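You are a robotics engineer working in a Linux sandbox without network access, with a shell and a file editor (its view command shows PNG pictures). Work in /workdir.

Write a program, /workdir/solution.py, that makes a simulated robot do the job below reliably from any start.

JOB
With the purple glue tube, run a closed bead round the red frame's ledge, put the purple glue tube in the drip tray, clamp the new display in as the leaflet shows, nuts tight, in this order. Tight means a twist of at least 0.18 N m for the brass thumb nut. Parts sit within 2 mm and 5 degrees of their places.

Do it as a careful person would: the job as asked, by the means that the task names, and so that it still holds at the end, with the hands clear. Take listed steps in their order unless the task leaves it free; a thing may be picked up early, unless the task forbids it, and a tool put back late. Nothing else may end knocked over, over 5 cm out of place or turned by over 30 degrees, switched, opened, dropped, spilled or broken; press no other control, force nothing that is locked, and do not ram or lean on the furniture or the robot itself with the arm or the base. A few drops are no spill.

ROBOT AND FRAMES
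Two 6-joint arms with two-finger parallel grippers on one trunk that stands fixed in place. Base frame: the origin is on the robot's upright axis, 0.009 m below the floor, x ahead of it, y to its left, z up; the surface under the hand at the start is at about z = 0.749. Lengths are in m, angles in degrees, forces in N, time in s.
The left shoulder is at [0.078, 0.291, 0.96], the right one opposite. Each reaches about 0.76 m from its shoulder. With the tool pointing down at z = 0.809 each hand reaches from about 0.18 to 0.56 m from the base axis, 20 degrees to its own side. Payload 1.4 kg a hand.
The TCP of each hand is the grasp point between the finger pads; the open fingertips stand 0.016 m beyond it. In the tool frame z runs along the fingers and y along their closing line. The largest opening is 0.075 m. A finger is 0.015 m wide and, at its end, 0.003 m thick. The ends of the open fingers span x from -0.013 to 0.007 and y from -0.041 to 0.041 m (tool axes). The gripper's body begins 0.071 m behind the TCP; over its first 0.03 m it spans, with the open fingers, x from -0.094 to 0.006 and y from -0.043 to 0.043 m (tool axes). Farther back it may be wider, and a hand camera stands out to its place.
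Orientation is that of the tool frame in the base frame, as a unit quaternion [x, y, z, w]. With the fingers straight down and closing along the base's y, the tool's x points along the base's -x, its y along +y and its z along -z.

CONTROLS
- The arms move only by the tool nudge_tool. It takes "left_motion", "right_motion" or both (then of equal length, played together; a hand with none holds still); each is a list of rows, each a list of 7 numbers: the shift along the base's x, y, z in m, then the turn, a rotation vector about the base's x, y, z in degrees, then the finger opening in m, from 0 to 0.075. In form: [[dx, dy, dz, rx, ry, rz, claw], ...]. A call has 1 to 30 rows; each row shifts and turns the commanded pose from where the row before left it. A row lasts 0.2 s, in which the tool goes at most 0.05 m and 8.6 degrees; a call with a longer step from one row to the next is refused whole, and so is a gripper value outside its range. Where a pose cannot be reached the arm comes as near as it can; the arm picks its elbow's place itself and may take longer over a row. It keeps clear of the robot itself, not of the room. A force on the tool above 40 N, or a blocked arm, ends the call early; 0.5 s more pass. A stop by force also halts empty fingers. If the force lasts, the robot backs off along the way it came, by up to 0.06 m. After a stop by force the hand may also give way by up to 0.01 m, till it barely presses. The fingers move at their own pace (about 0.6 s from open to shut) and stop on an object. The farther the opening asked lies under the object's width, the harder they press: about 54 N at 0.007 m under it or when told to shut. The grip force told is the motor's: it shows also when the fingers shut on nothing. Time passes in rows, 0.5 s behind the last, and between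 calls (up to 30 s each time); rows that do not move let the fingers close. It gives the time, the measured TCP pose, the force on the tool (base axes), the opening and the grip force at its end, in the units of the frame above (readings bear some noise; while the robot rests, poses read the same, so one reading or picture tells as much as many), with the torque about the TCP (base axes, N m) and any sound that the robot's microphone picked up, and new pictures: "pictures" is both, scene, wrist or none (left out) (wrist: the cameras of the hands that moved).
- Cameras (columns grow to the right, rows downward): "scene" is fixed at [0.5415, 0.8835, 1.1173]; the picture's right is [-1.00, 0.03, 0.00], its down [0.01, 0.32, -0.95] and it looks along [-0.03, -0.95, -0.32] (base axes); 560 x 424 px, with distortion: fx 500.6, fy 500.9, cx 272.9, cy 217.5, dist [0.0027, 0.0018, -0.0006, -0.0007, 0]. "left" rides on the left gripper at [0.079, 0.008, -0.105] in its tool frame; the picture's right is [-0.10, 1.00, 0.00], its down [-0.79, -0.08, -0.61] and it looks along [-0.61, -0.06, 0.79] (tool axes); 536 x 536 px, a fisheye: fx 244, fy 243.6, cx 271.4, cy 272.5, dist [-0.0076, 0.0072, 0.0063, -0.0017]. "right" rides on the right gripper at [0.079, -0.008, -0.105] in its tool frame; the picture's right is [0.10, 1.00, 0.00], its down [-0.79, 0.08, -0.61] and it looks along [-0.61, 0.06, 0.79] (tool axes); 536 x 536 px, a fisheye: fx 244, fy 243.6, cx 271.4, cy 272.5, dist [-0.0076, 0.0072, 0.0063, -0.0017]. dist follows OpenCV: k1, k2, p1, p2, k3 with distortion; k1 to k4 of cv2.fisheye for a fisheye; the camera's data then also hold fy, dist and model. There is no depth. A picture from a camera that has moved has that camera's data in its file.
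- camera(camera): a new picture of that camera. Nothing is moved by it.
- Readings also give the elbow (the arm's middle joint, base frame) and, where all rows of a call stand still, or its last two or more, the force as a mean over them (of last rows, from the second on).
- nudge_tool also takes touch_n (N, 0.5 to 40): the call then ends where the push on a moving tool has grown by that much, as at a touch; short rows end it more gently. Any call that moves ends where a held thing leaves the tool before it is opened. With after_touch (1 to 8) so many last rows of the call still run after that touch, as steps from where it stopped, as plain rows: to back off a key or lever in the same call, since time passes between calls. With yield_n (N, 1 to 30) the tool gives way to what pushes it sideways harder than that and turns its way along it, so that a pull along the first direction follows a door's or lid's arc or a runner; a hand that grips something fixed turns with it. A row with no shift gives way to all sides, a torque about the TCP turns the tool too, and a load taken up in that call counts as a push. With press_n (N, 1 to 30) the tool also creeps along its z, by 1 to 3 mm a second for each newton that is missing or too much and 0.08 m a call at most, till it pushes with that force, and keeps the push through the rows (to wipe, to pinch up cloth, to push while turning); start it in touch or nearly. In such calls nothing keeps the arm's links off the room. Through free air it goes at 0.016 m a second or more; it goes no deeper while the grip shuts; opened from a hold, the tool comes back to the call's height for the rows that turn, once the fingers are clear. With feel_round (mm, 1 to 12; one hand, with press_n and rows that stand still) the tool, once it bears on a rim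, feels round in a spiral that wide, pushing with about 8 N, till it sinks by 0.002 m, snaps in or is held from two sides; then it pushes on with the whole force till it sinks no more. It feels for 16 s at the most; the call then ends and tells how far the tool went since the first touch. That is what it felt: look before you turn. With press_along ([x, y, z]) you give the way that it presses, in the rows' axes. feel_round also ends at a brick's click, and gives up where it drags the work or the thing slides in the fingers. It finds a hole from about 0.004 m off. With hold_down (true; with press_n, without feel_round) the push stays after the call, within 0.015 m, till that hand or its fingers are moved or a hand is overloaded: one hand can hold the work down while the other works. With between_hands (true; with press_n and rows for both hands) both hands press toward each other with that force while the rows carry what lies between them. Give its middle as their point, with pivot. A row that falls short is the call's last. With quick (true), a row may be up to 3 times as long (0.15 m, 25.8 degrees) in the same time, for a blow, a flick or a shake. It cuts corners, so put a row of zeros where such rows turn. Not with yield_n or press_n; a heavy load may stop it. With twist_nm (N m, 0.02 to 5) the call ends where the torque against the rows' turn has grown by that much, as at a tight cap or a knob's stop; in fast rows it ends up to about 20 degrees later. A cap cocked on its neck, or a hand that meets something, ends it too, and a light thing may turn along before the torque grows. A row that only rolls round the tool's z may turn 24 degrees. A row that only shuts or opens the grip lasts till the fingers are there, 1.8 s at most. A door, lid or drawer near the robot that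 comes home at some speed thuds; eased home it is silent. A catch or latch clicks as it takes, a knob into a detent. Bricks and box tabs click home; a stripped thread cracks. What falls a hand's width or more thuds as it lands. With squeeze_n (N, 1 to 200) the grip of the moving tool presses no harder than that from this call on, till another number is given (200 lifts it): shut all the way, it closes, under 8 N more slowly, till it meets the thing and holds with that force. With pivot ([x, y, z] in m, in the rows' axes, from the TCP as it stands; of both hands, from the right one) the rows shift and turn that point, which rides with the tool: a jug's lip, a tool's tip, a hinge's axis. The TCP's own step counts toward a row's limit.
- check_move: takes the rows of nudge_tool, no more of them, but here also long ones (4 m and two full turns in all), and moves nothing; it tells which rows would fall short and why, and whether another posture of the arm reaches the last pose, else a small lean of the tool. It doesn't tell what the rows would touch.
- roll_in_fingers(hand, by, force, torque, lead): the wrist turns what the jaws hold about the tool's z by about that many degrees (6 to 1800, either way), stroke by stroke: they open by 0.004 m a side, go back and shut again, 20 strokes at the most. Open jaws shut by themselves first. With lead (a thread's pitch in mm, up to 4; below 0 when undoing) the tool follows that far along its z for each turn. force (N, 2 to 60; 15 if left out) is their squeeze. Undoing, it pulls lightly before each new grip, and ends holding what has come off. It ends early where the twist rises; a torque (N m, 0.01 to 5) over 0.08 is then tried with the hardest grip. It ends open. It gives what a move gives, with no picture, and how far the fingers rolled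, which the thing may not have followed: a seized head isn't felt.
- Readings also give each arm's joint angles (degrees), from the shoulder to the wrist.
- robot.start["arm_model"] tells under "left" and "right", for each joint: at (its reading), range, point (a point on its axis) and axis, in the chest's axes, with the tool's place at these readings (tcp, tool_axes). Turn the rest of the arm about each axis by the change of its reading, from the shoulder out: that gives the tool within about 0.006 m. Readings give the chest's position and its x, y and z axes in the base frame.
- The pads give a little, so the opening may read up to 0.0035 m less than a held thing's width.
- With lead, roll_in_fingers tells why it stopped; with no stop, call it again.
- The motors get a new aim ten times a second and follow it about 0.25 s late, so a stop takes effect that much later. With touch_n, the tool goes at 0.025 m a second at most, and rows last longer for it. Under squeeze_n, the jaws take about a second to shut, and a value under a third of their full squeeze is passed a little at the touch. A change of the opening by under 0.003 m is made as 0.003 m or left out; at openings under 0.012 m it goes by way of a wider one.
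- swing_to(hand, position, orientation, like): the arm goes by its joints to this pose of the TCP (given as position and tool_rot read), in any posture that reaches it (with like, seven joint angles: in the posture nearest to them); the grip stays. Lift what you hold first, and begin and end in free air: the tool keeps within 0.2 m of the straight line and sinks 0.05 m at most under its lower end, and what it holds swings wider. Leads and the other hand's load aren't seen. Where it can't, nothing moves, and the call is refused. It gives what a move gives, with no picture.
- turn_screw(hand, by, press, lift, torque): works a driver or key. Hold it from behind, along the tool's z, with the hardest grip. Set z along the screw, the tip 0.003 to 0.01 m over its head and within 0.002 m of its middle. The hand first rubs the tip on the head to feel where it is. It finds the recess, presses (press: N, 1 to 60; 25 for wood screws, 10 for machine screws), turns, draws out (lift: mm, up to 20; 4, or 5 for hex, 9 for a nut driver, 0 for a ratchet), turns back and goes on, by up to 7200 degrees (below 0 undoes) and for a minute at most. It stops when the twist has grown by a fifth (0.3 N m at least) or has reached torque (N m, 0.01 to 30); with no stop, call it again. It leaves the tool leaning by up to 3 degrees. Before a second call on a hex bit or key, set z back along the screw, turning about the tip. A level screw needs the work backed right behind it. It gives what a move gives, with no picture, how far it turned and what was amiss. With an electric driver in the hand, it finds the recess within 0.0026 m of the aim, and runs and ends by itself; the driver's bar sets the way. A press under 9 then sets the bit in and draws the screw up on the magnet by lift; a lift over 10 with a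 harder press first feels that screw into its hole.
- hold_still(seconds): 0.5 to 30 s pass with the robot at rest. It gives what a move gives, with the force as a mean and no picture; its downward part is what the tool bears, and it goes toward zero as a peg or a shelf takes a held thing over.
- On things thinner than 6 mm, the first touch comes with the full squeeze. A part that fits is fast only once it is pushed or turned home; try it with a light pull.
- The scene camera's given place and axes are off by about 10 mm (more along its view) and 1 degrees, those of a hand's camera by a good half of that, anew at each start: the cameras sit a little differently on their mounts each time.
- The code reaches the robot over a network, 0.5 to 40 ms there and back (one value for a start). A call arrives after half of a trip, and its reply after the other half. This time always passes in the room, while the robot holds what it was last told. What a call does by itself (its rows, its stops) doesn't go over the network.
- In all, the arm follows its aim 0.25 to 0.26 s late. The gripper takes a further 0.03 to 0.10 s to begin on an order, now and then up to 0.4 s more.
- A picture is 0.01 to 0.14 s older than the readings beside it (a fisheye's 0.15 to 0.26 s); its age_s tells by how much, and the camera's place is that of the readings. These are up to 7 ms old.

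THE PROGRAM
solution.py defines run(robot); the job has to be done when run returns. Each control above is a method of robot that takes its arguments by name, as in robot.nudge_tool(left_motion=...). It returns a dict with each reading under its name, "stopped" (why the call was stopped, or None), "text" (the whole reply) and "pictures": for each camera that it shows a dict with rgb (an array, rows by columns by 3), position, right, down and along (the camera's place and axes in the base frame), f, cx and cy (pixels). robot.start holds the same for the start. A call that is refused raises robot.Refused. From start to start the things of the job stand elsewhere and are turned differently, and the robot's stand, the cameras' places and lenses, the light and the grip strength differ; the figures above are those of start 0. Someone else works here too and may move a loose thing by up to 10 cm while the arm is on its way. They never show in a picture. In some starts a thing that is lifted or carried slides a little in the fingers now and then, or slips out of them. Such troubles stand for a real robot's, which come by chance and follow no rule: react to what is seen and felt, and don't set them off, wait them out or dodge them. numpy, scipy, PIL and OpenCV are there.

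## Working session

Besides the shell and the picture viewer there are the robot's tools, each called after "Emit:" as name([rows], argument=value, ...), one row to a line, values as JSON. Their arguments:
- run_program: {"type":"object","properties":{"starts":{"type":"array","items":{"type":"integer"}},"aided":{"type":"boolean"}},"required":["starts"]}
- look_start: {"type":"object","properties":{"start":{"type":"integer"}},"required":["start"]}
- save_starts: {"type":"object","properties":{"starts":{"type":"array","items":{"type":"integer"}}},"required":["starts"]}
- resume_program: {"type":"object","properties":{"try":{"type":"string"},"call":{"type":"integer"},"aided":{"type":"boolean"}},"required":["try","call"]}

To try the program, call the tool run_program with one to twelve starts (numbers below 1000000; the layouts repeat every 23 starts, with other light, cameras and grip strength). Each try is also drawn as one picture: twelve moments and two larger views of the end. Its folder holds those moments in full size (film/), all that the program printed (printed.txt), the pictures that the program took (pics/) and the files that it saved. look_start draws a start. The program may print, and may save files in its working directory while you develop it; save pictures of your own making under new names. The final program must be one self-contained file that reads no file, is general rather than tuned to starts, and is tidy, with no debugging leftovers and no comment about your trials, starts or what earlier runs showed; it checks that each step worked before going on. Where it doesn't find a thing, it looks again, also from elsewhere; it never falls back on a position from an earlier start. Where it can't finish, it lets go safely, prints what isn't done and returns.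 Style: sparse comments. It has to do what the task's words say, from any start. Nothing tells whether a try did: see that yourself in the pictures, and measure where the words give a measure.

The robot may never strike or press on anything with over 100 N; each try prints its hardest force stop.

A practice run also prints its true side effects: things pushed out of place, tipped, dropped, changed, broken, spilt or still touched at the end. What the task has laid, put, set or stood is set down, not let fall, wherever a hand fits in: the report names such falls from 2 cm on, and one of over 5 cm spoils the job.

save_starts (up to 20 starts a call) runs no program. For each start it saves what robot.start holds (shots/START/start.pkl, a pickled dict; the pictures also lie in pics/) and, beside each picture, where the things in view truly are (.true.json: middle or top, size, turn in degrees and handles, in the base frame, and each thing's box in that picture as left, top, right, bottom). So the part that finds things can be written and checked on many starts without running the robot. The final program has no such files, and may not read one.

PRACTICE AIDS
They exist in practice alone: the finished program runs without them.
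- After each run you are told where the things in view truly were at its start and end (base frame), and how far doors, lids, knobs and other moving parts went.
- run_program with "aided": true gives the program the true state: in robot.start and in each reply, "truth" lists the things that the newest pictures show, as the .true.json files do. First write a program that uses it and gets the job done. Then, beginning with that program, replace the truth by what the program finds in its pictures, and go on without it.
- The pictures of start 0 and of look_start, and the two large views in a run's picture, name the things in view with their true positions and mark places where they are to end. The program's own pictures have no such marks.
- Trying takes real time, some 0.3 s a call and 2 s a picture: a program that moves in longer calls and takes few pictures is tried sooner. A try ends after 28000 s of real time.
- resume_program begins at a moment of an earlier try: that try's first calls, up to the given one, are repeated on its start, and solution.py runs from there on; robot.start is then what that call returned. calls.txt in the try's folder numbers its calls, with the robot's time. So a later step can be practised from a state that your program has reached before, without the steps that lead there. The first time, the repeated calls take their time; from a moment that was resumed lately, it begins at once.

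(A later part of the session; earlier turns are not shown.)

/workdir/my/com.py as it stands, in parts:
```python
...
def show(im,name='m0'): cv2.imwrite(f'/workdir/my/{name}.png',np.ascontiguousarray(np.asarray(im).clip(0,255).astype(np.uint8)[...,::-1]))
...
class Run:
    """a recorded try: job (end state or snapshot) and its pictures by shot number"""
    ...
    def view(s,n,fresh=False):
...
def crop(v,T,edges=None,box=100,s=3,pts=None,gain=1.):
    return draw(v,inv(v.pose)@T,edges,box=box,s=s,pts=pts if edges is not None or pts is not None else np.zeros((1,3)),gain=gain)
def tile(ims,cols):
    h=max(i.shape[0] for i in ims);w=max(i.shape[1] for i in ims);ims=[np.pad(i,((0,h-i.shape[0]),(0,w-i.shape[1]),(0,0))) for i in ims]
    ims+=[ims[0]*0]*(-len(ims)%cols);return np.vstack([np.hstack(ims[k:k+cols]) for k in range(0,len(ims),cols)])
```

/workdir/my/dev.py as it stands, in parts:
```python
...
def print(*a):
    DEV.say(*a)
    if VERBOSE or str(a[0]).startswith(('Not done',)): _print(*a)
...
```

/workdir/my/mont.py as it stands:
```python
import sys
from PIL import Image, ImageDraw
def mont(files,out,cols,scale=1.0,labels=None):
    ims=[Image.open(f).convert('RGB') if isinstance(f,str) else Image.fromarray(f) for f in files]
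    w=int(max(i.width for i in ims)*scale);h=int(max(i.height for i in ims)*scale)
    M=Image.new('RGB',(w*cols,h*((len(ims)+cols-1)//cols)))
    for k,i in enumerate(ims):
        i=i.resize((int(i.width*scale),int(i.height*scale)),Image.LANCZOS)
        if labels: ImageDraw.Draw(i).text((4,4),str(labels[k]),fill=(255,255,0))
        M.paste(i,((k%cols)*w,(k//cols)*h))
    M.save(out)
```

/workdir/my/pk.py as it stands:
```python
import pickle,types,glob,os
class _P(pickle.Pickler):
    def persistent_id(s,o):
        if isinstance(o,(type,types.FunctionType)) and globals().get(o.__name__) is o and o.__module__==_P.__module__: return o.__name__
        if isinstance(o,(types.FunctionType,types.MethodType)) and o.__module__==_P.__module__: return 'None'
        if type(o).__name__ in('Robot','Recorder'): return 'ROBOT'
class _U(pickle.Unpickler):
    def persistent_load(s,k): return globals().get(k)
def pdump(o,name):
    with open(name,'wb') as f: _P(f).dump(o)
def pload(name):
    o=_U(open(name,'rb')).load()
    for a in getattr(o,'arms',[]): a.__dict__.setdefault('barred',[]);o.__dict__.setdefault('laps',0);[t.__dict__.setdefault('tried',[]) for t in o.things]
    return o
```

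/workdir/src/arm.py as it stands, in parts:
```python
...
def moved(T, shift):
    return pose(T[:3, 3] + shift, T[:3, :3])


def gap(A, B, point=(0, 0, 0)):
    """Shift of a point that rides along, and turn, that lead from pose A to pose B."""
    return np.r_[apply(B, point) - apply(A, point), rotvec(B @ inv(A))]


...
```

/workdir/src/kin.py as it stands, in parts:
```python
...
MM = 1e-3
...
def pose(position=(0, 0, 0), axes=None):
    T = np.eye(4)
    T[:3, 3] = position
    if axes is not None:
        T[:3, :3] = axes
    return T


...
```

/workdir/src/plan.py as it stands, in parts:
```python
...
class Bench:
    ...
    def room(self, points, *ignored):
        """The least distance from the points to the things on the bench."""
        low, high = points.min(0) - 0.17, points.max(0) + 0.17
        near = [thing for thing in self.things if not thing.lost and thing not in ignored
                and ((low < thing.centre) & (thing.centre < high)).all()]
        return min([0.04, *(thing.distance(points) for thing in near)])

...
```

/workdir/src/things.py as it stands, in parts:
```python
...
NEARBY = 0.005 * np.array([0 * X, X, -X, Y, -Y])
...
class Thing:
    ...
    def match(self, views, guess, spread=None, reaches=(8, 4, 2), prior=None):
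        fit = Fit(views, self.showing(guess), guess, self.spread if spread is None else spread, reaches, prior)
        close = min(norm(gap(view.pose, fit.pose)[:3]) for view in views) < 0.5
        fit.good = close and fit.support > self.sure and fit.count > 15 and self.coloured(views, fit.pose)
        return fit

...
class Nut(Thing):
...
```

```bash
cd /workdir && cut -c1-170 runs/051_start69/detail.txt | head -60; cat my/com.py
```

```text
[500] shunt 6 left [  0.    0.  100.   39.2   2.   74.5]
[502] refit thumb nut 81 0.84 True d [-1.9 -0.8 -0.4 -1.9 -4.  -0. ] at [202.8 -13.8 -12.6  -1.7  -4.1   5.7] col [70. 72.] ERR [-1.  -2.8 -1.6]
[503] refit thumb nut 68 0.59 True d [ 3.7 -1.7  2.8 -1.2 -1.4  0.3] at [206.6 -15.2  -9.7  -1.1  -1.5   6. ] col [44. 57.] ERR [ 3.1 -4.2  1.3]
[503] votes [-0.4  0.1 -0.  -6.3  3.7  1.7  2.9 -2.9 -0.9] ERR [ 0.1 -1.7  2.2]
[504] refit thumb nut 36 0.31 False d [ 2.4 -1.9  0.5 -0.2 -0.1  0. ] at [205.9 -14.2  -8.3  -0.2  -0.1   6.1] col [42. 64.] ERR [ 2.7 -3.3  2.7]
[504] Setback: the thumb nut is not where it was.
[508] spot thumb nut 247 0.64 True d [ 0.   0.   0.  -3.2 -2.1 -0.1] at [201.8 -12.3 -11.5  -3.1  -2.2   5.4] col [49. 70.] ERR [-1.7 -1.1 -0.5]
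[508] shunt 6 left [  0.    0.  100.   39.2   2.   74.5]
[510] refit thumb nut 85 0.88 True d [ 0.8  0.8 -0.2 -2.4 -3.5  0. ] at [202.5 -11.5 -11.7  -2.2  -3.6   5.5] col [70. 71.] ERR [-1.2 -0.4 -0.7]
[511] refit thumb nut 26 0.23 False d [-0.4  0.  -0.6 -0.4 -0.2 -0. ] at [202.1 -11.5 -12.3  -0.4  -0.2   5.5] col [70. 71.] ERR [-1.2 -0.7 -1.3]
[511] Setback: the thumb nut is not where it was.
[515] spot thumb nut 256 0.66 True d [ 0.   0.   0.  -5.  -4.2 -0.2] at [202.9 -13.  -11.4  -4.8  -4.4   5.4] col [46. 70.] ERR [-0.9 -1.7 -0.5]
[515] shunt 6 left [  0.    0.  100.   39.2   2.   74.5]
[517] refit thumb nut 80 0.83 True d [-0.3  1.4 -0.2 -2.9 -3.7  0. ] at [202.5 -11.7 -11.7  -2.7  -3.8   5.6] col [71. 73.] ERR [-1.3 -0.6 -0.7]
[518] refit thumb nut 70 0.60 True d [ 3.2 -3.5  4.3 -1.8 -1.5 -0. ] at [206.  -14.9  -7.3  -1.7  -1.6   5.7] col [48. 56.] ERR [ 2.6 -3.9  3.7]
[518] votes [-0.3  0.2 -0.   1.9 -1.7 -0.8] ERR [ 0.7 -2.6  4.4]
[519] refit thumb nut 62 0.53 True d [ 6.4 -4.6  1.2 -0.2 -0.1 -0. ] at [210.8 -17.4  -5.4  -0.2  -0.1   5.7] col [43. 61.] ERR [ 7.5 -6.6  5.6]
[519] votes [0. 0. 0.] ERR [ 7.5 -6.6  5.6]
[519] gripped thumb nut 0.0248 32.3
[519] choose thumb nut left cost 0.3 q [-46.  50.  -6.  44.  -1.  59.]
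[521] refit thumb nut 84 0.88 True d [-0.7  0.6 -0.1 -1.8 -3.5  0. ] at [-115.5  -61.9  -11.2   -0.1   -3.8  -39.8] col [71. 73.] ERR [-0.7 -0.3 -0.3]
[522] refit thumb nut 56 0.80 True d [-0.2  1.7  1.6 -0.9  0.4  0.4] at [-115.9  -60.2   -9.6   -1.    -0.1  -39.4] col [72. 73.] ERR [-0.6  1.3  1.4]
[522] votes [-0.3 -0.4 -1.5 -0.3  0.3 -0.  -0.1  1.6  1.6] ERR [-0.4 -0.4 -0.2]
[523] refit thumb nut 67 0.71 True d [0.7 1.  0.  0.  0.  0. ] at [-115.   -60.7  -11.2   -0.     0.   -39.4] col [74. 75.] ERR [ 0.2  0.7 -0.2]
[523] votes [0. 0. 0.] ERR [ 0.2  0.7 -0.2]
[523] gripped thumb nut 0.0245 32.1
[523] bring cost 0.1 [-26.  44.  -7.  50.  -1.  69.]
[524] anchor right 753 0.68 [ 0.6 -0.1  0.6]
[525] anchor left 480 0.62 [-0.3 -0.7 -2.2]
[525] measure2 thumb nut 230 0.78 True d [ 0.  -1.   0.5  0.1  0.2  0. ] at [-51.7  66.9  50.2   0.6   0.6 -29.7] col [71. 73.] ERR [ 0.7 -0.1  0.2]
[526] anchor right 742 0.69 [-0.   0.   0.1]
[527] anchor left 506 0.63 [0.4 0.4 1.8]
[527] measure4 thumb nut 203 0.79 True d [-0.   0.1  0.2  0.2  0.2 -0. ] at [-49.9  64.3  44.1  -0.3  -0.  -30.3] col [73. 74.] ERR [1.1 0.4 0.1]
[528] anchor right 733 0.69 [ 0.1  0.  -0. ]
[529] anchor left 431 0.62 [-0.2  0.1 -0.3]
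[529] measure6 thumb nut 185 0.80 True d [-0.  -0.1  0.   0.1  0.1  0. ] at [-50.6  65.7  37.    0.3   0.3 -27.9] col [72. 73.] ERR [0.5 0.6 0. ]
[529] align [ 1.2  0.5  0.6 -0.3 -0.1 -0.4]
[530] anchor right 720 0.68 [ 0.   0.2 -0.1]
[531] anchor left 424 0.60 [ 0.  -0.4 -0.6]
[531] measure8 thumb nut 186 0.79 True d [-0.  -0.1 -0.   0.1  0.1  0. ] at [-49.7  65.7  36.9   0.5   0.4 -28.9] col [71. 73.] ERR [ 0.4  0.6 -0.1]
[531] align [-0.6  0.6  0.8 -0.4 -0.1 -0.2]
[532] anchor right 712 0.70 [-0.1 -0.   0.1]
[533] anchor left 422 0.62 [-0.   0.2 -0. ]
[533] measure2 thumb nut 203 0.83 True d [ 0.  -0.2  0.1  0.3 -0.1 -0. ] at [-49.9  66.5  30.8   1.2   1.1 -30.8] col [72. 74.] ERR [ 0.4  0.2 -0.2]
[533] thread [ 0.2  0.5 -6.7]
[534] anchor left 429 0.64 [ 0.1 -0.1 -0.6]
[535] anchor right 716 0.71 [ 0.  -0.1 -0. ]
[535] refit thumb nut 145 0.77 True d [ 0.4  0.5  0.6 -0.5 -1.  -0. ] at [-49.6  66.6  29.6  -0.1  -1.1 -30. ] col [71. 73.] ERR [ 0.4  0.5 -0.4]
[535] check thumb nut [ 0.   0.7  0.6  0.   0.  -0. ]
import pickle,sys
sys.path.insert(0,'/workdir/my')
from plot import *
from mont import mont
for f in ['kin','cam','fit','grip','arm','press','tube','parts','scan','things','plan','look','hands','job']: exec(open(f'/workdir/src/{f}.py').read())
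exec(open('/workdir/my/pk.py').read())
np.set_printoptions(precision=2,suppress=True,linewidth=170)
def ortho(v,T,w,h,res,z=0,how=cv2.INTER_CUBIC):
    # T: object->camera ; columns = -y, rows = -x
    yy,xx=np.meshgrid(-np.arange(-w/2,w/2+res/2,res),-np.arange(-h/2,h/2+res/2,res))
    return np.clip(v.sample(v.rgb,v.project(apply(T,np.stack([xx,yy,xx*0+z],-1))),how),0,255)
def load6(s):
    st,L=pickle.load(open(f'/workdir/runs/006_start{s}/log.pkl','rb'))
    V=[]
    for side in L:
        for l in L[side]:
            if l[0]=='view':
                v=View(l[2]['pictures'][side]);v.side=side;v.o=l[2];v.cmd=l[1];V.append(v)
    tr={t['name']:t for t in st['truth']}
    return st,V,tr
def draw(v,T,edges=None,m=None,s=3,box=None,gain=1.0,flip=True,pts=None):
    if edges is not None and m is None: m=Match(v,T,edges,2)
    if callable(edges): edges=edges(inv(T)[:3,3])
    uv=np.zeros((0,2))
    if edges is not None:
        eye=inv(T)[:3,3];facing=((eye-edges['at'])*edges['out']).sum(1)>0
        uv=v.project(apply(T,edges['at']-np.outer(edges['drop']*facing,Z)))
    uv2=v.project(apply(T,pts)) if pts is not None else np.zeros((0,2))
    if box is None: box=(0,0,v.rgb.shape[1],v.rgb.shape[0])
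    elif np.isscalar(box):
        a=np.r_[uv,uv2];c=(a.min(0)+a.max(0))/2;x0,y0=np.clip(c-box/2,0,np.array(v.rgb.shape[1::-1])-box).astype(int);box=(x0,y0,x0+box,y0+box)
    x0,y0,x1,y1=box
    im=v.rgb*gain
    im=im+(v.usable==0)[...,None]*np.array([0,0,25],np.float32)
    im=cv2.resize(im[y0:y1,x0:x1],None,fx=s,fy=s,interpolation=cv2.INTER_CUBIC).clip(0,255).astype(np.uint8)
    def dot(p,c,r=1): cv2.circle(im,tuple(int(a) for a in ((p-[x0,y0]+.5)*s-.5)*16),int(r*13),c,-1,cv2.LINE_AA,4)
    good=np.zeros(len(uv),bool)
    if m is not None and len(m.found)==len(uv): good[m.found]=abs(m.errors(T))<.9
    for p,g in zip(uv,good): dot(p,(0,255,255) if g else (255,0,255))
    for p in uv2: dot(p,(255,255,0),1.5)
    return im[::-1,::-1].copy() if flip and v.fisheye else im
def nominal(side):
    s=1 if side=='left' else -1
    A=np.array([[-.0977*s,.9952,0],[-.7872,-.0772*s,-.612],[-.609,-.0598*s,.791]]).T
    return pose((.0795,.0078*s,-.105),rot(rotvec(A)))
def toolpose(o,side): return pose(o[side+'_position'],Rotation.from_quat(o[side+'_tool_rot']).as_matrix())
def mounts(st): return {s:find_mount(View(st['pictures'][s]),s,toolpose(st,s),st[s+'_opening'])[0] for s in['left','right']}
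def balance(v):
    c=np.median(v.rgb[455:490,255:290].reshape(-1,3),0);c=v.rgb[455:490,255:290].reshape(-1,3).mean(0)
    v.rgb=v.rgb*(c.mean()/c).astype(np.float32);return c
def loadrun(name,f='log.pkl'):
    st,d,r=pload(f'/workdir/runs/{name}/{f}')
    V={}
    for side in d:
        V[side]=[]
        for l in d[side]['log']:
            if isinstance(l[0],str):
                v=View(l[-1]['pictures'][side]);v.q,v.aim,v.tool,v.opening=l[1:5];v.H=d[side]['mount'];v.C=v.tool@v.H;v.truth=l[-1].get('truth');v.side=side
                hide(v,inv(v.H),gripper_solids(v.opening));V[side].append(v)
    return st,d,r,V
def locate(v,press,edges=None,wide=True):
    f=max((Fit([(v,v.C)],PRESS_EDGES if edges is None else edges,press@pose(d),(20,20,20,5,5,5),(16,8,4,2),press) for d in [(0,0,0),(0,.015,0),(0,-.015,0),(.012,0,0),(-.012,0,0)][:5 if wide else 1]),key=lambda f:f.count)
    v.P=inv(f.pose)@v.C;v.fit=f
    return v.P
def side_ortho(v,T,w,z0,z1,res):
    # T object->camera; plane through the object's z axis facing the camera
    e=inv(T)[:3,3];u=unit(np.cross(Z,e))
    a,z=np.meshgrid(np.arange(-w/2,w/2+res/2,res),np.arange(z1,z0-res/2,-res))
    im=np.clip(v.sample(v.rgb,v.project(apply(T,a[...,None]*u+z[...,None]*Z)),cv2.INTER_CUBIC),0,255)
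    return im
def grid(im,x0,y0,res,step=.005,sx=1,sy=-1):
    im=np.ascontiguousarray(im.clip(0,255).astype(np.uint8));h,w=im.shape[:2]
    for k in range(-200,200):
        x=int(round((k*step-x0)/res*sx));y=int(round((k*step-y0)/res*sy))
        if 0<=x<w: im[::6,x]=(0,255,255);cv2.putText(im,'%g'%round(k*step*1000),(x-6,h-4),0,.35,(255,255,0))
        if 0<=y<h: im[y,::6]=(0,255,255);cv2.putText(im,'%g'%round(k*step*1000),(0,y-2),0,.35,(255,255,0))
    return im
from scipy.spatial import cKDTree
def curve(v,T,edges):
    eye=inv(T)[:3,3]
    if callable(edges): edges=edges(eye)
    facing=((eye-edges['at'])*edges['out']).sum(1)>0
    P=edges['at']-np.outer(edges['drop']*facing,Z);uv=v.project(apply(T,P))
    al=unit(v.project(apply(T,P+1e-4*edges['along']))-uv+1e-12);n=al[:,::-1]*[1,-1]
    n*=np.where((n*(v.project(apply(T,P+1e-4*edges['out']))-uv)).sum(1)<0,-1,1)[:,None]
    return uv,n
def tune(model,N,groups,spread,sig=1.0,rounds=3):
    # groups: list of [sights,pose]; model(P) with attribute access
    K=list(N);g0=np.array([N[k] for k in K],float);g=g0.copy();mk=lambda g:model(type('P',(),dict(zip(K,g))))
    sc=np.r_[np.array(spread[:3])*1e-3,rad(spread[3:])];pri=[G[1] for G in groups]
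    for it in range(rounds):
        E=mk(g);Es=[mk(g+.05*d) for d in np.eye(len(g))];H=np.eye(len(g))/sig**2;b=(g-g0)/sig**2;al=[]
        for G,p0 in zip(groups,pri):
            f=Fit(G[0],E,G[1],spread,(3,2),p0);G[1]=f.pose
            def err(E,T):
                r=[]
                for v,m in zip(G[0],f.matches):
                    C=v.pose
                    if not len(m.pixels): continue
                    uv,n=curve(v,inv(C)@T,E);k=cKDTree(np.c_[uv,n*3]).query(np.c_[m.view.project(apply(inv(C)@f.pose,m.points)),m.normal*3])[1];r.append(((uv[k]-m.pixels)*n[k]).sum(1))
                return np.concatenate(r)
            e=err(E,f.pose);w=np.concatenate([m.weight for m in f.matches])/(1+(e/.6)**2)**2/.5**2;al.append(e)
            Jg=np.stack([(err(x,f.pose)-e)/.05 for x in Es],1).clip(-6,6);Jp=np.stack([(err(E,f.pose@pose(d[:3]*sc[:3]*1e-3,rot(d[3:]*sc[3:]*1e-3)))-e)/1e-3 for d in np.eye(6)],1)
            A=np.linalg.inv(Jp.T@(Jp*w[:,None])+np.eye(6));B=Jg.T@(Jp*w[:,None])
            H+=Jg.T@(Jg*w[:,None])-B@A@B.T;b+=Jg.T@(w*e)
        g=g-np.linalg.solve(H,b);e=np.concatenate(al);print('tune',it,len(e),np.median(abs(e)))
    s=np.sqrt(np.diag(np.linalg.inv(H)));print(', '.join(f'{k}={x:.2f}' for k,x in zip(K,g)),'\n sig',s)
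    return mk(g)
def cal6(s):
    import os
    st,V,tr=load6(s);fn=f'/tmp/cal6_{s}.pkl'
    f=tr['red frame'];press=pose(np.array(f['centre'])-[0,0,.004],rot(Z*rad(f['yaw']+180)))
    if os.path.exists(fn): H,Cs=pickle.load(open(fn,'rb'))
    else: H,Cs=mounts(st),None
    for v in V: v.H=H[v.side];hide(v,inv(v.H),gripper_solids(v.o[v.side+'_opening']))
    if Cs is None:
        for side in H:
            ch=Chain(side,st);off=np.zeros(6);seen=[];W=[v for v in V if v.side==side]
            for v in W:
                v.q=ch.joints(v.o);v.C=ch.forward(v.q+off)@v.H;locate(v,press,wide=len(seen)<4)
                v.ok=v.fit.support>.6 and v.fit.count>150
                if v.ok:
                    seen.append((v.q,v.P@inv(v.H)))
                    off=least_squares(lambda x:np.r_[np.ravel([gap(ch.forward(q+x),press@T)/np.repeat([.001,rad(.25)],3) for q,T in seen]),x/rad(2)],off,loss='soft_l1').x
            for v in W: v.C=ch.forward(v.q+off)@v.H
            print(s,side,len(seen),deg(off))
        Cs=[v.C for v in V];pickle.dump((H,Cs),open(fn,'wb'))
    for v,C in zip(V,Cs): v.C=C
    return st,V,tr,press

def load30(s):
    st,d,r=pload(f'/workdir/runs/030_start{s}/log.pkl');V=[];tr={t['name']:t for t in st['truth']}
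    ch={k:Chain(k,st) for k in d}
    for side,tag,q,op,p,t in r['data']:
        v=View(p);v.side,v.tag,v.q,v.H,v.chain=side,tag,q,d[side]['mount'],ch[side];hide(v,inv(v.H),gripper_solids(op));v.pose=v.chain.forward(q)@v.H;V.append(v)
        for x in t: tr[x['name']]=x
    nuts=[t for t in st['truth'] if 'nut' in t['name']]
    return V,tr,nuts,r['press']

class Fake: pass
def cal30(s):
    """calibrated views of run 030 in the true frame"""
    import os
    st,d,r=pload(f'/workdir/runs/030_start{s}/log.pkl');V,tr,nuts,press=load30(s);fn=f'/tmp/arms30_{s}.pkl'
    if os.path.exists(fn): A=pload(fn)
    else:
        rb=Fake();rb.start=st;A={k:Arm(rb,k) for k in d}
        for v in V:
            f=max([Fit([v],PRESS_EDGES,T,(20,20,30,6,6,5),(12,6,3,2)) for T in scan([v],PRESS_EDGES,.752,rad(np.arange(-20,21,5)),2)],key=lambda f:f.count)
            if f.support>.8 and f.count>150: A[v.side].sightings.append(sighting(v,f,.0005,rad(.08)))
        for a in A.values(): a.calibrate(press);a.robot=None;a.reply=None;print(np.mean([a.misfit(x,press)**2 for x in a.sightings]).round(2),end=' ')
        pdump(A,fn)
    for v in V: v.pose=A[v.side].place(v.q)@v.H
    return V,tr,nuts,press,A
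def mosaic(V,c,w,h,res,z,R=np.eye(3),p=2):
    yy,xx=np.meshgrid(-np.arange(-w/2,w/2+res/2,res),-np.arange(-h/2,h/2+res/2,res));P=np.stack([xx,yy,xx*0],-1)@R.T+[c[0],c[1],z];t=0;W=1e-9
    for v in V:
        uv=v.pixel(P);k=(v.sees(uv)*sharpness(v,P)**p)[...,None];t=t+v.sample(v.rgb,uv,cv2.INTER_CUBIC)*k;W=W+k
    return (t/W).clip(0,255).astype(np.uint8)
def show(im,name='m0'): cv2.imwrite(f'/workdir/my/{name}.png',np.ascontiguousarray(np.asarray(im).clip(0,255).astype(np.uint8)[...,::-1]))
class DEV:
    shots=0;tries=3
    say=staticmethod(lambda *a:None);tell=staticmethod(lambda *a:None)
class Run:
    """a recorded try: job (end state or snapshot) and its pictures by shot number"""
    def __init__(s,name,snap='end'):
        import glob
        s.dir=glob.glob(f'/workdir/runs/{name}')[0];s.job=pload(f'{s.dir}/end.pkl');s.looks={}
        for a in s.job.arms:
            for l in a.log:
                if isinstance(l[0],str): s.looks[l[4]]=(a,l)
        s.files=sorted((f for f in glob.glob(s.dir+'/pics/*.png') if not os.path.basename(f).startswith('000_') and 'scene' not in f),key=lambda f:int(os.path.basename(f).split('_')[0]))
        s.first=max(s.looks)-len(s.files)+1
        if snap!='end': s.job=pload(f'{s.dir}/{snap}.pkl')
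    def view(s,n,fresh=False):
        import json
        a,l=s.looks[n];f=s.files[n-s.first];d=json.load(open(f[:-3]+'json'));d['rgb']=cv2.imread(f)[...,::-1]
        v=View(d);v.q,v.arm,v.opening,v.truth,v.load=l[1],a,l[2],l[5],l[6]
        v.pose=l[7] if len(l)>7 else l[3]
        if fresh:
            loc=a.local;a.local=loc*0;v.pose=a.place(v.q)@a.mount;a.local=loc
        v.tool=v.pose@inv(a.mount)
        return v.without(v.tool,gripper_solids(l[2]))
    def true(s,name,n=None):
        out={}
        for k in ([n] if n else sorted(s.looks)):
            for t in s.looks[k][1][5] or []:
                if name in t['name']: out[tuple(np.round(t['centre'],2))]=(apply(s.job.press.pose@inv(s.job.true),t['centre']),t)
        return list(out.values())
def crop(v,T,edges=None,box=100,s=3,pts=None,gain=1.):
    return draw(v,inv(v.pose)@T,edges,box=box,s=s,pts=pts if edges is not None or pts is not None else np.zeros((1,3)),gain=gain)
def tile(ims,cols):
    h=max(i.shape[0] for i in ims);w=max(i.shape[1] for i in ims);ims=[np.pad(i,((0,h-i.shape[0]),(0,w-i.shape[1]),(0,0))) for i in ims]
    ims+=[ims[0]*0]*(-len(ims)%cols);return np.vstack([np.hstack(ims[k:k+cols]) for k in range(0,len(ims),cols)])
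```

```bash
cd /workdir && cat > my/t1.py <<'E'
import sys; sys.path.insert(0,'my')
from com import *
r=Run('051_start69')
T=r.job.press.pose@pose(np.array([203.7,-11.1,-11])*MM)
n=Nut()
ims=[crop(r.view(k),T,n.edges,110,3.5,gain=1.3) for k in (503,504,511,518,519)]+[crop(r.view(504),T,None,385,1,gain=1.3)]
show(tile(ims,3))
E
python my/t1.py
```

```text
(no output)
```

View /workdir/my/m0.png

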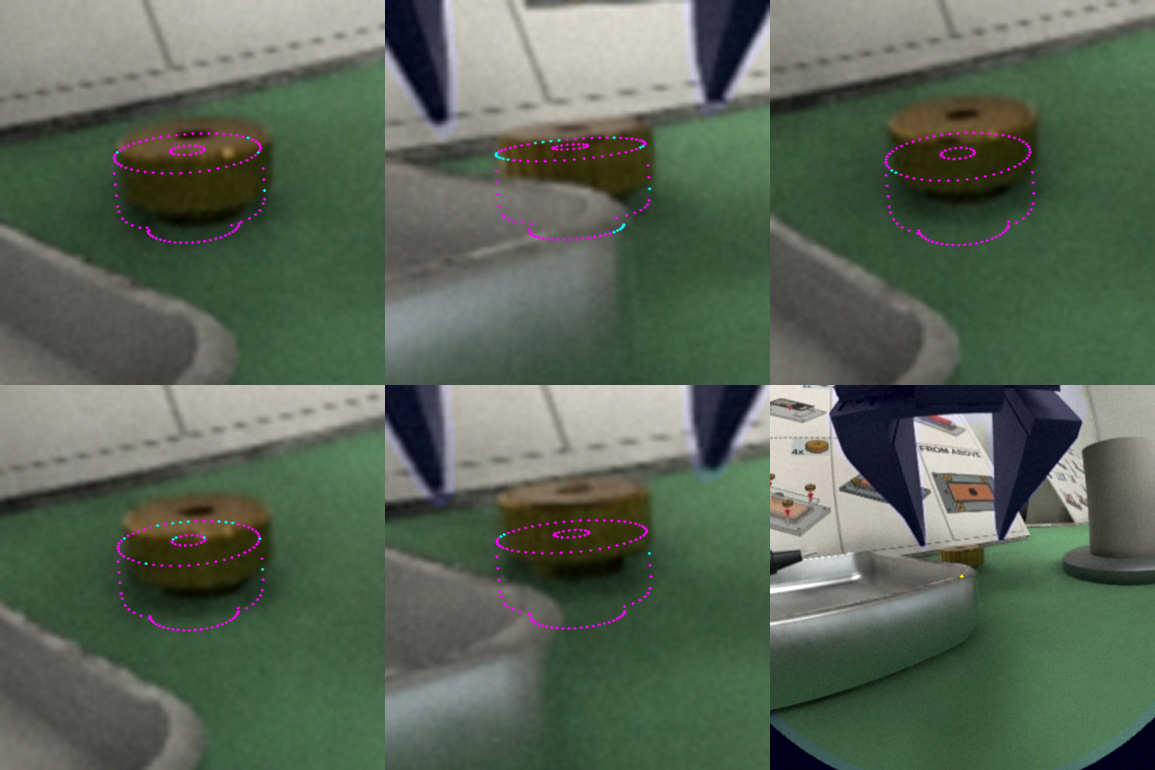

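```bash
cd /workdir && cat src/fit.py && cat > my/t1.py <<'E'
import sys; sys.path.insert(0,'my')
from com import *
r=Run('051_start69');j=r.job
n=Nut();
for k,at in ((503,[202.8,-13.8,-12.6]),(504,[203.5,-12.3,-8.8]),(511,[202.5,-11.5,-11.7]),(518,[202.5,-11.7,-11.7]),(519,[204.4,-12.8,-6.6])):
    n.pose=j.press.pose@pose(np.array(at)*MM);v=r.view(k)
    print(k,'room',j.room(np.linspace(v.pose[:3,3],n.centre+Z*.007,20),*j.nuts)*1000,'cam h',(v.pose[2,3]-j.table)*1000)
    sp=(2,2,.3,.5,.5,1) if k in(504,519) else (3,3,1,1,1,3)
    for sh in (*NEARBY,Z*.005,-Z*.005):
        f=n.match([v],moved(n.pose,sh),sp,prior=n.pose);print('   ',sh*1000,f.count,round(f.support,2),gap(n.pose,f.pose)[:3]*1000)
E
python my/t1.py
```

```text
# ------------------------------------------------------------ edge fitting

LIGHT = np.array([0.33, 0.34, 0.33])
GREEN = np.array([-0.6, 1.0, -0.4])
RED = np.array([1.0, -0.6, -0.4])
WARM = np.array([1.0, 0.0, -1.0])
STEP, RIDGE, EITHER = range(3)
EDGE = np.dtype([("at", float, 3), ("along", float, 3), ("out", float, 3),
                 ("tint", float, 3), ("kind", int), ("drop", float)])


def strand(points, out, tint, kind=STEP, drop=0.0, spacing=0.002):
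    """Edge samples along a polyline; tint is the colour that grows toward out.

    Where the wall under the edge faces the camera, the outline lies lower by drop."""
    points = np.asarray(points, float)
    legs = np.diff(points, axis=0)
    marks = np.r_[0, np.cumsum(norm(legs, axis=1))]
    count = max(1, round(marks[-1] / spacing))
    stations = (np.arange(count) + 0.5) * marks[-1] / count
    leg = np.searchsorted(marks, stations) - 1
    edges = np.zeros(count, EDGE)
    edges["along"] = unit(legs[leg])
    edges["at"] = points[leg] + edges["along"] * (stations - marks[leg])[:, None]
    edges["out"] = np.cross(edges["along"], Z) if out is None else out
    edges["tint"], edges["kind"], edges["drop"] = tint, kind, drop
    return edges


def loop(points, tint, **style):
    return strand([*points, points[0]], None, tint, **style)


def rounded(half_x, half_y, z=0.0, radius=0.0, centre=(0, 0)):
    points = []
    for k, (sx, sy) in enumerate([(1, 1), (-1, 1), (-1, -1), (1, -1)]):
        for a in (k + np.linspace(0, 1, 5 if radius else 1)) * np.pi / 2:
            points.append([centre[0] + sx * (half_x - radius) + radius * math.cos(a),
                           centre[1] + sy * (half_y - radius) + radius * math.sin(a), z])
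    return np.array(points)


def circle(radius, z=0.0, centre=(0, 0), count=32):
    a = np.arange(count) * 2 * np.pi / count
    return np.c_[centre[0] + radius * np.cos(a), centre[1] + radius * np.sin(a), np.full(count, z)]


def outline(solid, eye, tint, **style):
    """Edge samples along the silhouette of a convex solid, seen from eye."""
    ahead = unit(solid.mean(0) - eye)
    right = unit(np.cross(ahead, [0.01, 0.02, 1]))
    rays = solid - eye
    flat = np.c_[rays @ right, rays @ np.cross(ahead, right)] / (rays @ ahead)[:, None]
    hull = solid[cv2.convexHull(flat.astype(np.float32), returnPoints=False).ravel()]
    edges = loop(hull, tint, **style)
    edges["out"] = unit(np.cross(edges["along"], edges["at"] - eye))
    return edges


def toward(edges, eye, least=0.25):
    return edges[(unit((eye - edges["at"]) * [1, 1, 0]) * edges["out"]).sum(1) > least]


class Match:
    """Where the edges of a model at pose T (in the camera's frame) show in a picture."""

    def __init__(self, view, T, edges, reach, least=1.2):
        eye = inv(T)[:3, 3]
        if callable(edges):
            edges = edges(eye)
        facing = ((eye - edges["at"]) * edges["out"]).sum(1) > 0
        points = edges["at"] - np.outer(edges["drop"] * facing, Z)
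        uv = view.project(apply(T, points))
        along = unit(view.project(apply(T, points + 1e-4 * edges["along"])) - uv + 1e-12)
        normal = along[:, ::-1] * [1, -1]
        outward = view.project(apply(T, points + 1e-4 * edges["out"])) - uv
        normal *= np.where((normal * outward).sum(1) < 0, -1, 1)[:, None]
        offsets = np.arange(-reach - 3, reach + 3.1, 0.5)
        scan = uv[:, None] + normal[:, None] * offsets[:, None]
        colour = sum(view.sample(view.rgb, scan + k * along[:, None]) for k in (-1.2, 0, 1.2)) / 3
        profile = (colour * edges["tint"][:, None]).sum(2)
        slope = 2 * ndimage.gaussian_filter1d(profile, 1.6, order=1, mode="nearest")
        crest = -4 * ndimage.gaussian_filter1d(profile - profile.mean(1, keepdims=True), 2.4, order=2, mode="nearest")
        change = 1.2 * norm(ndimage.gaussian_filter1d(colour, 1.6, axis=1, order=1, mode="nearest"), axis=2)
        response = np.choose(edges["kind"][:, None], [slope, crest, change])
        before, middle, after = response[:, :-2], response[:, 1:-1], response[:, 2:]
        peak = (middle >= before) & (middle > after) & (middle > least) & (abs(offsets[1:-1]) <= reach)
        peak &= view.sees(scan[:, 1:-1])
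        score = np.where(peak, np.sqrt(abs(middle)) * np.exp(-0.5 * (offsets[1:-1] / reach) ** 2), 0)
        pick = np.arange(len(edges)), score.argmax(1)
        shift = 0.25 * (before[pick] - after[pick]) / np.minimum(before[pick] - 2 * middle[pick] + after[pick], -1e-6)
        self.view = view
        self.visible = view.sees(uv)
        self.found = self.visible & (score[pick] > 0)
        self.points, self.normal = points[self.found], normal[self.found]
        self.pixels = (uv + normal * (offsets[1:-1][pick[1]] + shift)[:, None])[self.found]
        self.weight = np.minimum(1, middle[pick][self.found] / (3 * least))

    def errors(self, T):
        return ((self.view.project(apply(T, self.points)) - self.pixels) * self.normal).sum(1)


class Fit:
    """Pose of a model fitted to edges in one or more views.

    spread holds the prior's sigmas: three shifts (mm) and three turns (degrees) in the model's axes."""

    NOISE = 0.8

    def __init__(self, views, edges, guess, spread, reaches=(6, 3, 2), prior=None):
        prior = guess if prior is None else prior
        scale = metric(spread)
        offset = inv(prior) @ guess
        x = np.r_[offset[:3, 3], rotvec(offset)] / scale
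        eyes = [inv(view.pose) for view in views]

        def placed(x):
            return prior @ pose(x[:3] * scale[:3], rot(x[3:] * scale[3:]))

        def errors(x):
            T = placed(x)
            return np.concatenate([m.errors(eye @ T) for m, eye in zip(self.matches, eyes)])

        for reach in reaches:
            self.matches = [Match(view, eye @ placed(x), edges, reach) for view, eye in zip(views, eyes)]
            trust = np.concatenate([m.weight for m in self.matches]) / self.NOISE ** 2
            for width in (1.0, 0.5, 0.3, 0.2):
                e = errors(x)
                J = np.stack([(errors(x + 1e-3 * d) - e) / 1e-3 for d in np.eye(6)], 1)
                w = trust / (1 + (e / (width * reach + 0.2)) ** 2) ** 2
                H = J.T @ (J * w[:, None]) + np.eye(6)
                x = x - np.linalg.solve(H, J.T @ (w * e) + x)
        e = errors(x)
        self.pose = placed(x)
        self.cover = np.linalg.inv(H) * np.outer(scale, scale)
        self.count = int((abs(e) < 0.9).sum())
        self.support = self.count / max(1, sum(m.visible.sum() for m in self.matches))


def shifted(edges, T):
    edges = edges.copy()
    edges["at"] = apply(T, edges["at"])
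    for name in ("along", "out"):
        edges[name] = edges[name] @ T[:3, :3].T
    return edges
503 room 15.753625551626973 cam h 53.040889785490265
    [0. 0. 0.] 70 0.61 [ 3.69 -1.77  2.85]
    [5. 0. 0.] 67 0.58 [ 3.7  -1.83  2.84]
    [-5. -0. -0.] 26 0.23 [ 0.31 -6.62  1.3 ]
    [0. 5. 0.] 65 0.57 [ 3.59 -1.56  2.9 ]
    [-0. -5. -0.] 65 0.57 [ 4.17 -2.5   2.62]
    [0. 0. 5.] 68 0.59 [ 3.71 -1.85  2.83]
    [-0. -0. -5.] 29 0.25 [-3.35  4.99 -2.71]
504 room 8.524422865606589 cam h 34.023382769007846
    [0. 0. 0.] 34 0.3 [ 1.84 -1.2   0.35]
    [5. 0. 0.] 33 0.29 [ 1.85 -1.19  0.36]
    [-5. -0. -0.] 30 0.26 [ 1.75 -1.13  0.31]
    [0. 5. 0.] 30 0.26 [ 1.65 -1.07  0.29]
    [-0. -5. -0.] 39 0.34 [ 2.16 -1.84  0.45]
    [0. 0. 5.] 36 0.31 [ 2.46 -2.47  0.5 ]
    [-0. -0. -5.] 21 0.18 [-2.97  3.91 -0.71]
511 room 20.358825634445626 cam h 62.904507680876186
    [0. 0. 0.] 29 0.25 [-0.26 -0.11 -0.64]
    [5. 0. 0.] 30 0.26 [-0.32 -0.05 -0.6 ]
    [-5. -0. -0.] 29 0.25 [-0.27 -0.11 -0.62]
    [0. 5. 0.] 29 0.25 [-0.29 -0.09 -0.62]
    [-0. -5. -0.] 28 0.25 [-0.32 -0.07 -0.6 ]
    [0. 0. 5.] 77 0.68 [ 7.08 -6.73  4.99]
    [-0. -0. -5.] 29 0.25 [-0.21 -0.18 -0.7 ]
518 room 19.262450659459017 cam h 61.3484680359353
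    [0. 0. 0.] 27 0.24 [-3.01  2.39 -1.12]
    [5. 0. 0.] 18 0.16 [6.43 1.3  1.12]
    [-5. -0. -0.] 27 0.24 [-3.07  2.35 -1.15]
    [0. 5. 0.] 28 0.25 [-3.1   2.35 -1.16]
    [-0. -5. -0.] 69 0.61 [ 3.11 -3.56  4.38]
    [0. 0. 5.] 67 0.59 [ 4.01 -4.21  4.12]
    [-0. -0. -5.] 29 0.25 [-3.06  2.05 -1.27]
519 room 15.273888392751406 cam h 43.532558097426175
    [0. 0. 0.] 58 0.51 [ 5.93 -5.22  1.18]
    [5. 0. 0.] 57 0.5 [ 5.88 -5.19  1.18]
    [-5. -0. -0.] 58 0.51 [ 5.93 -5.21  1.18]
    [0. 5. 0.] 58 0.51 [ 5.94 -5.22  1.18]
    [-0. -5. -0.] 58 0.51 [ 5.87 -5.18  1.18]
    [0. 0. 5.] 58 0.51 [ 5.86 -5.19  1.19]
    [-0. -0. -5.] 6 0.05 [-8.85  6.83 -1.07]
```

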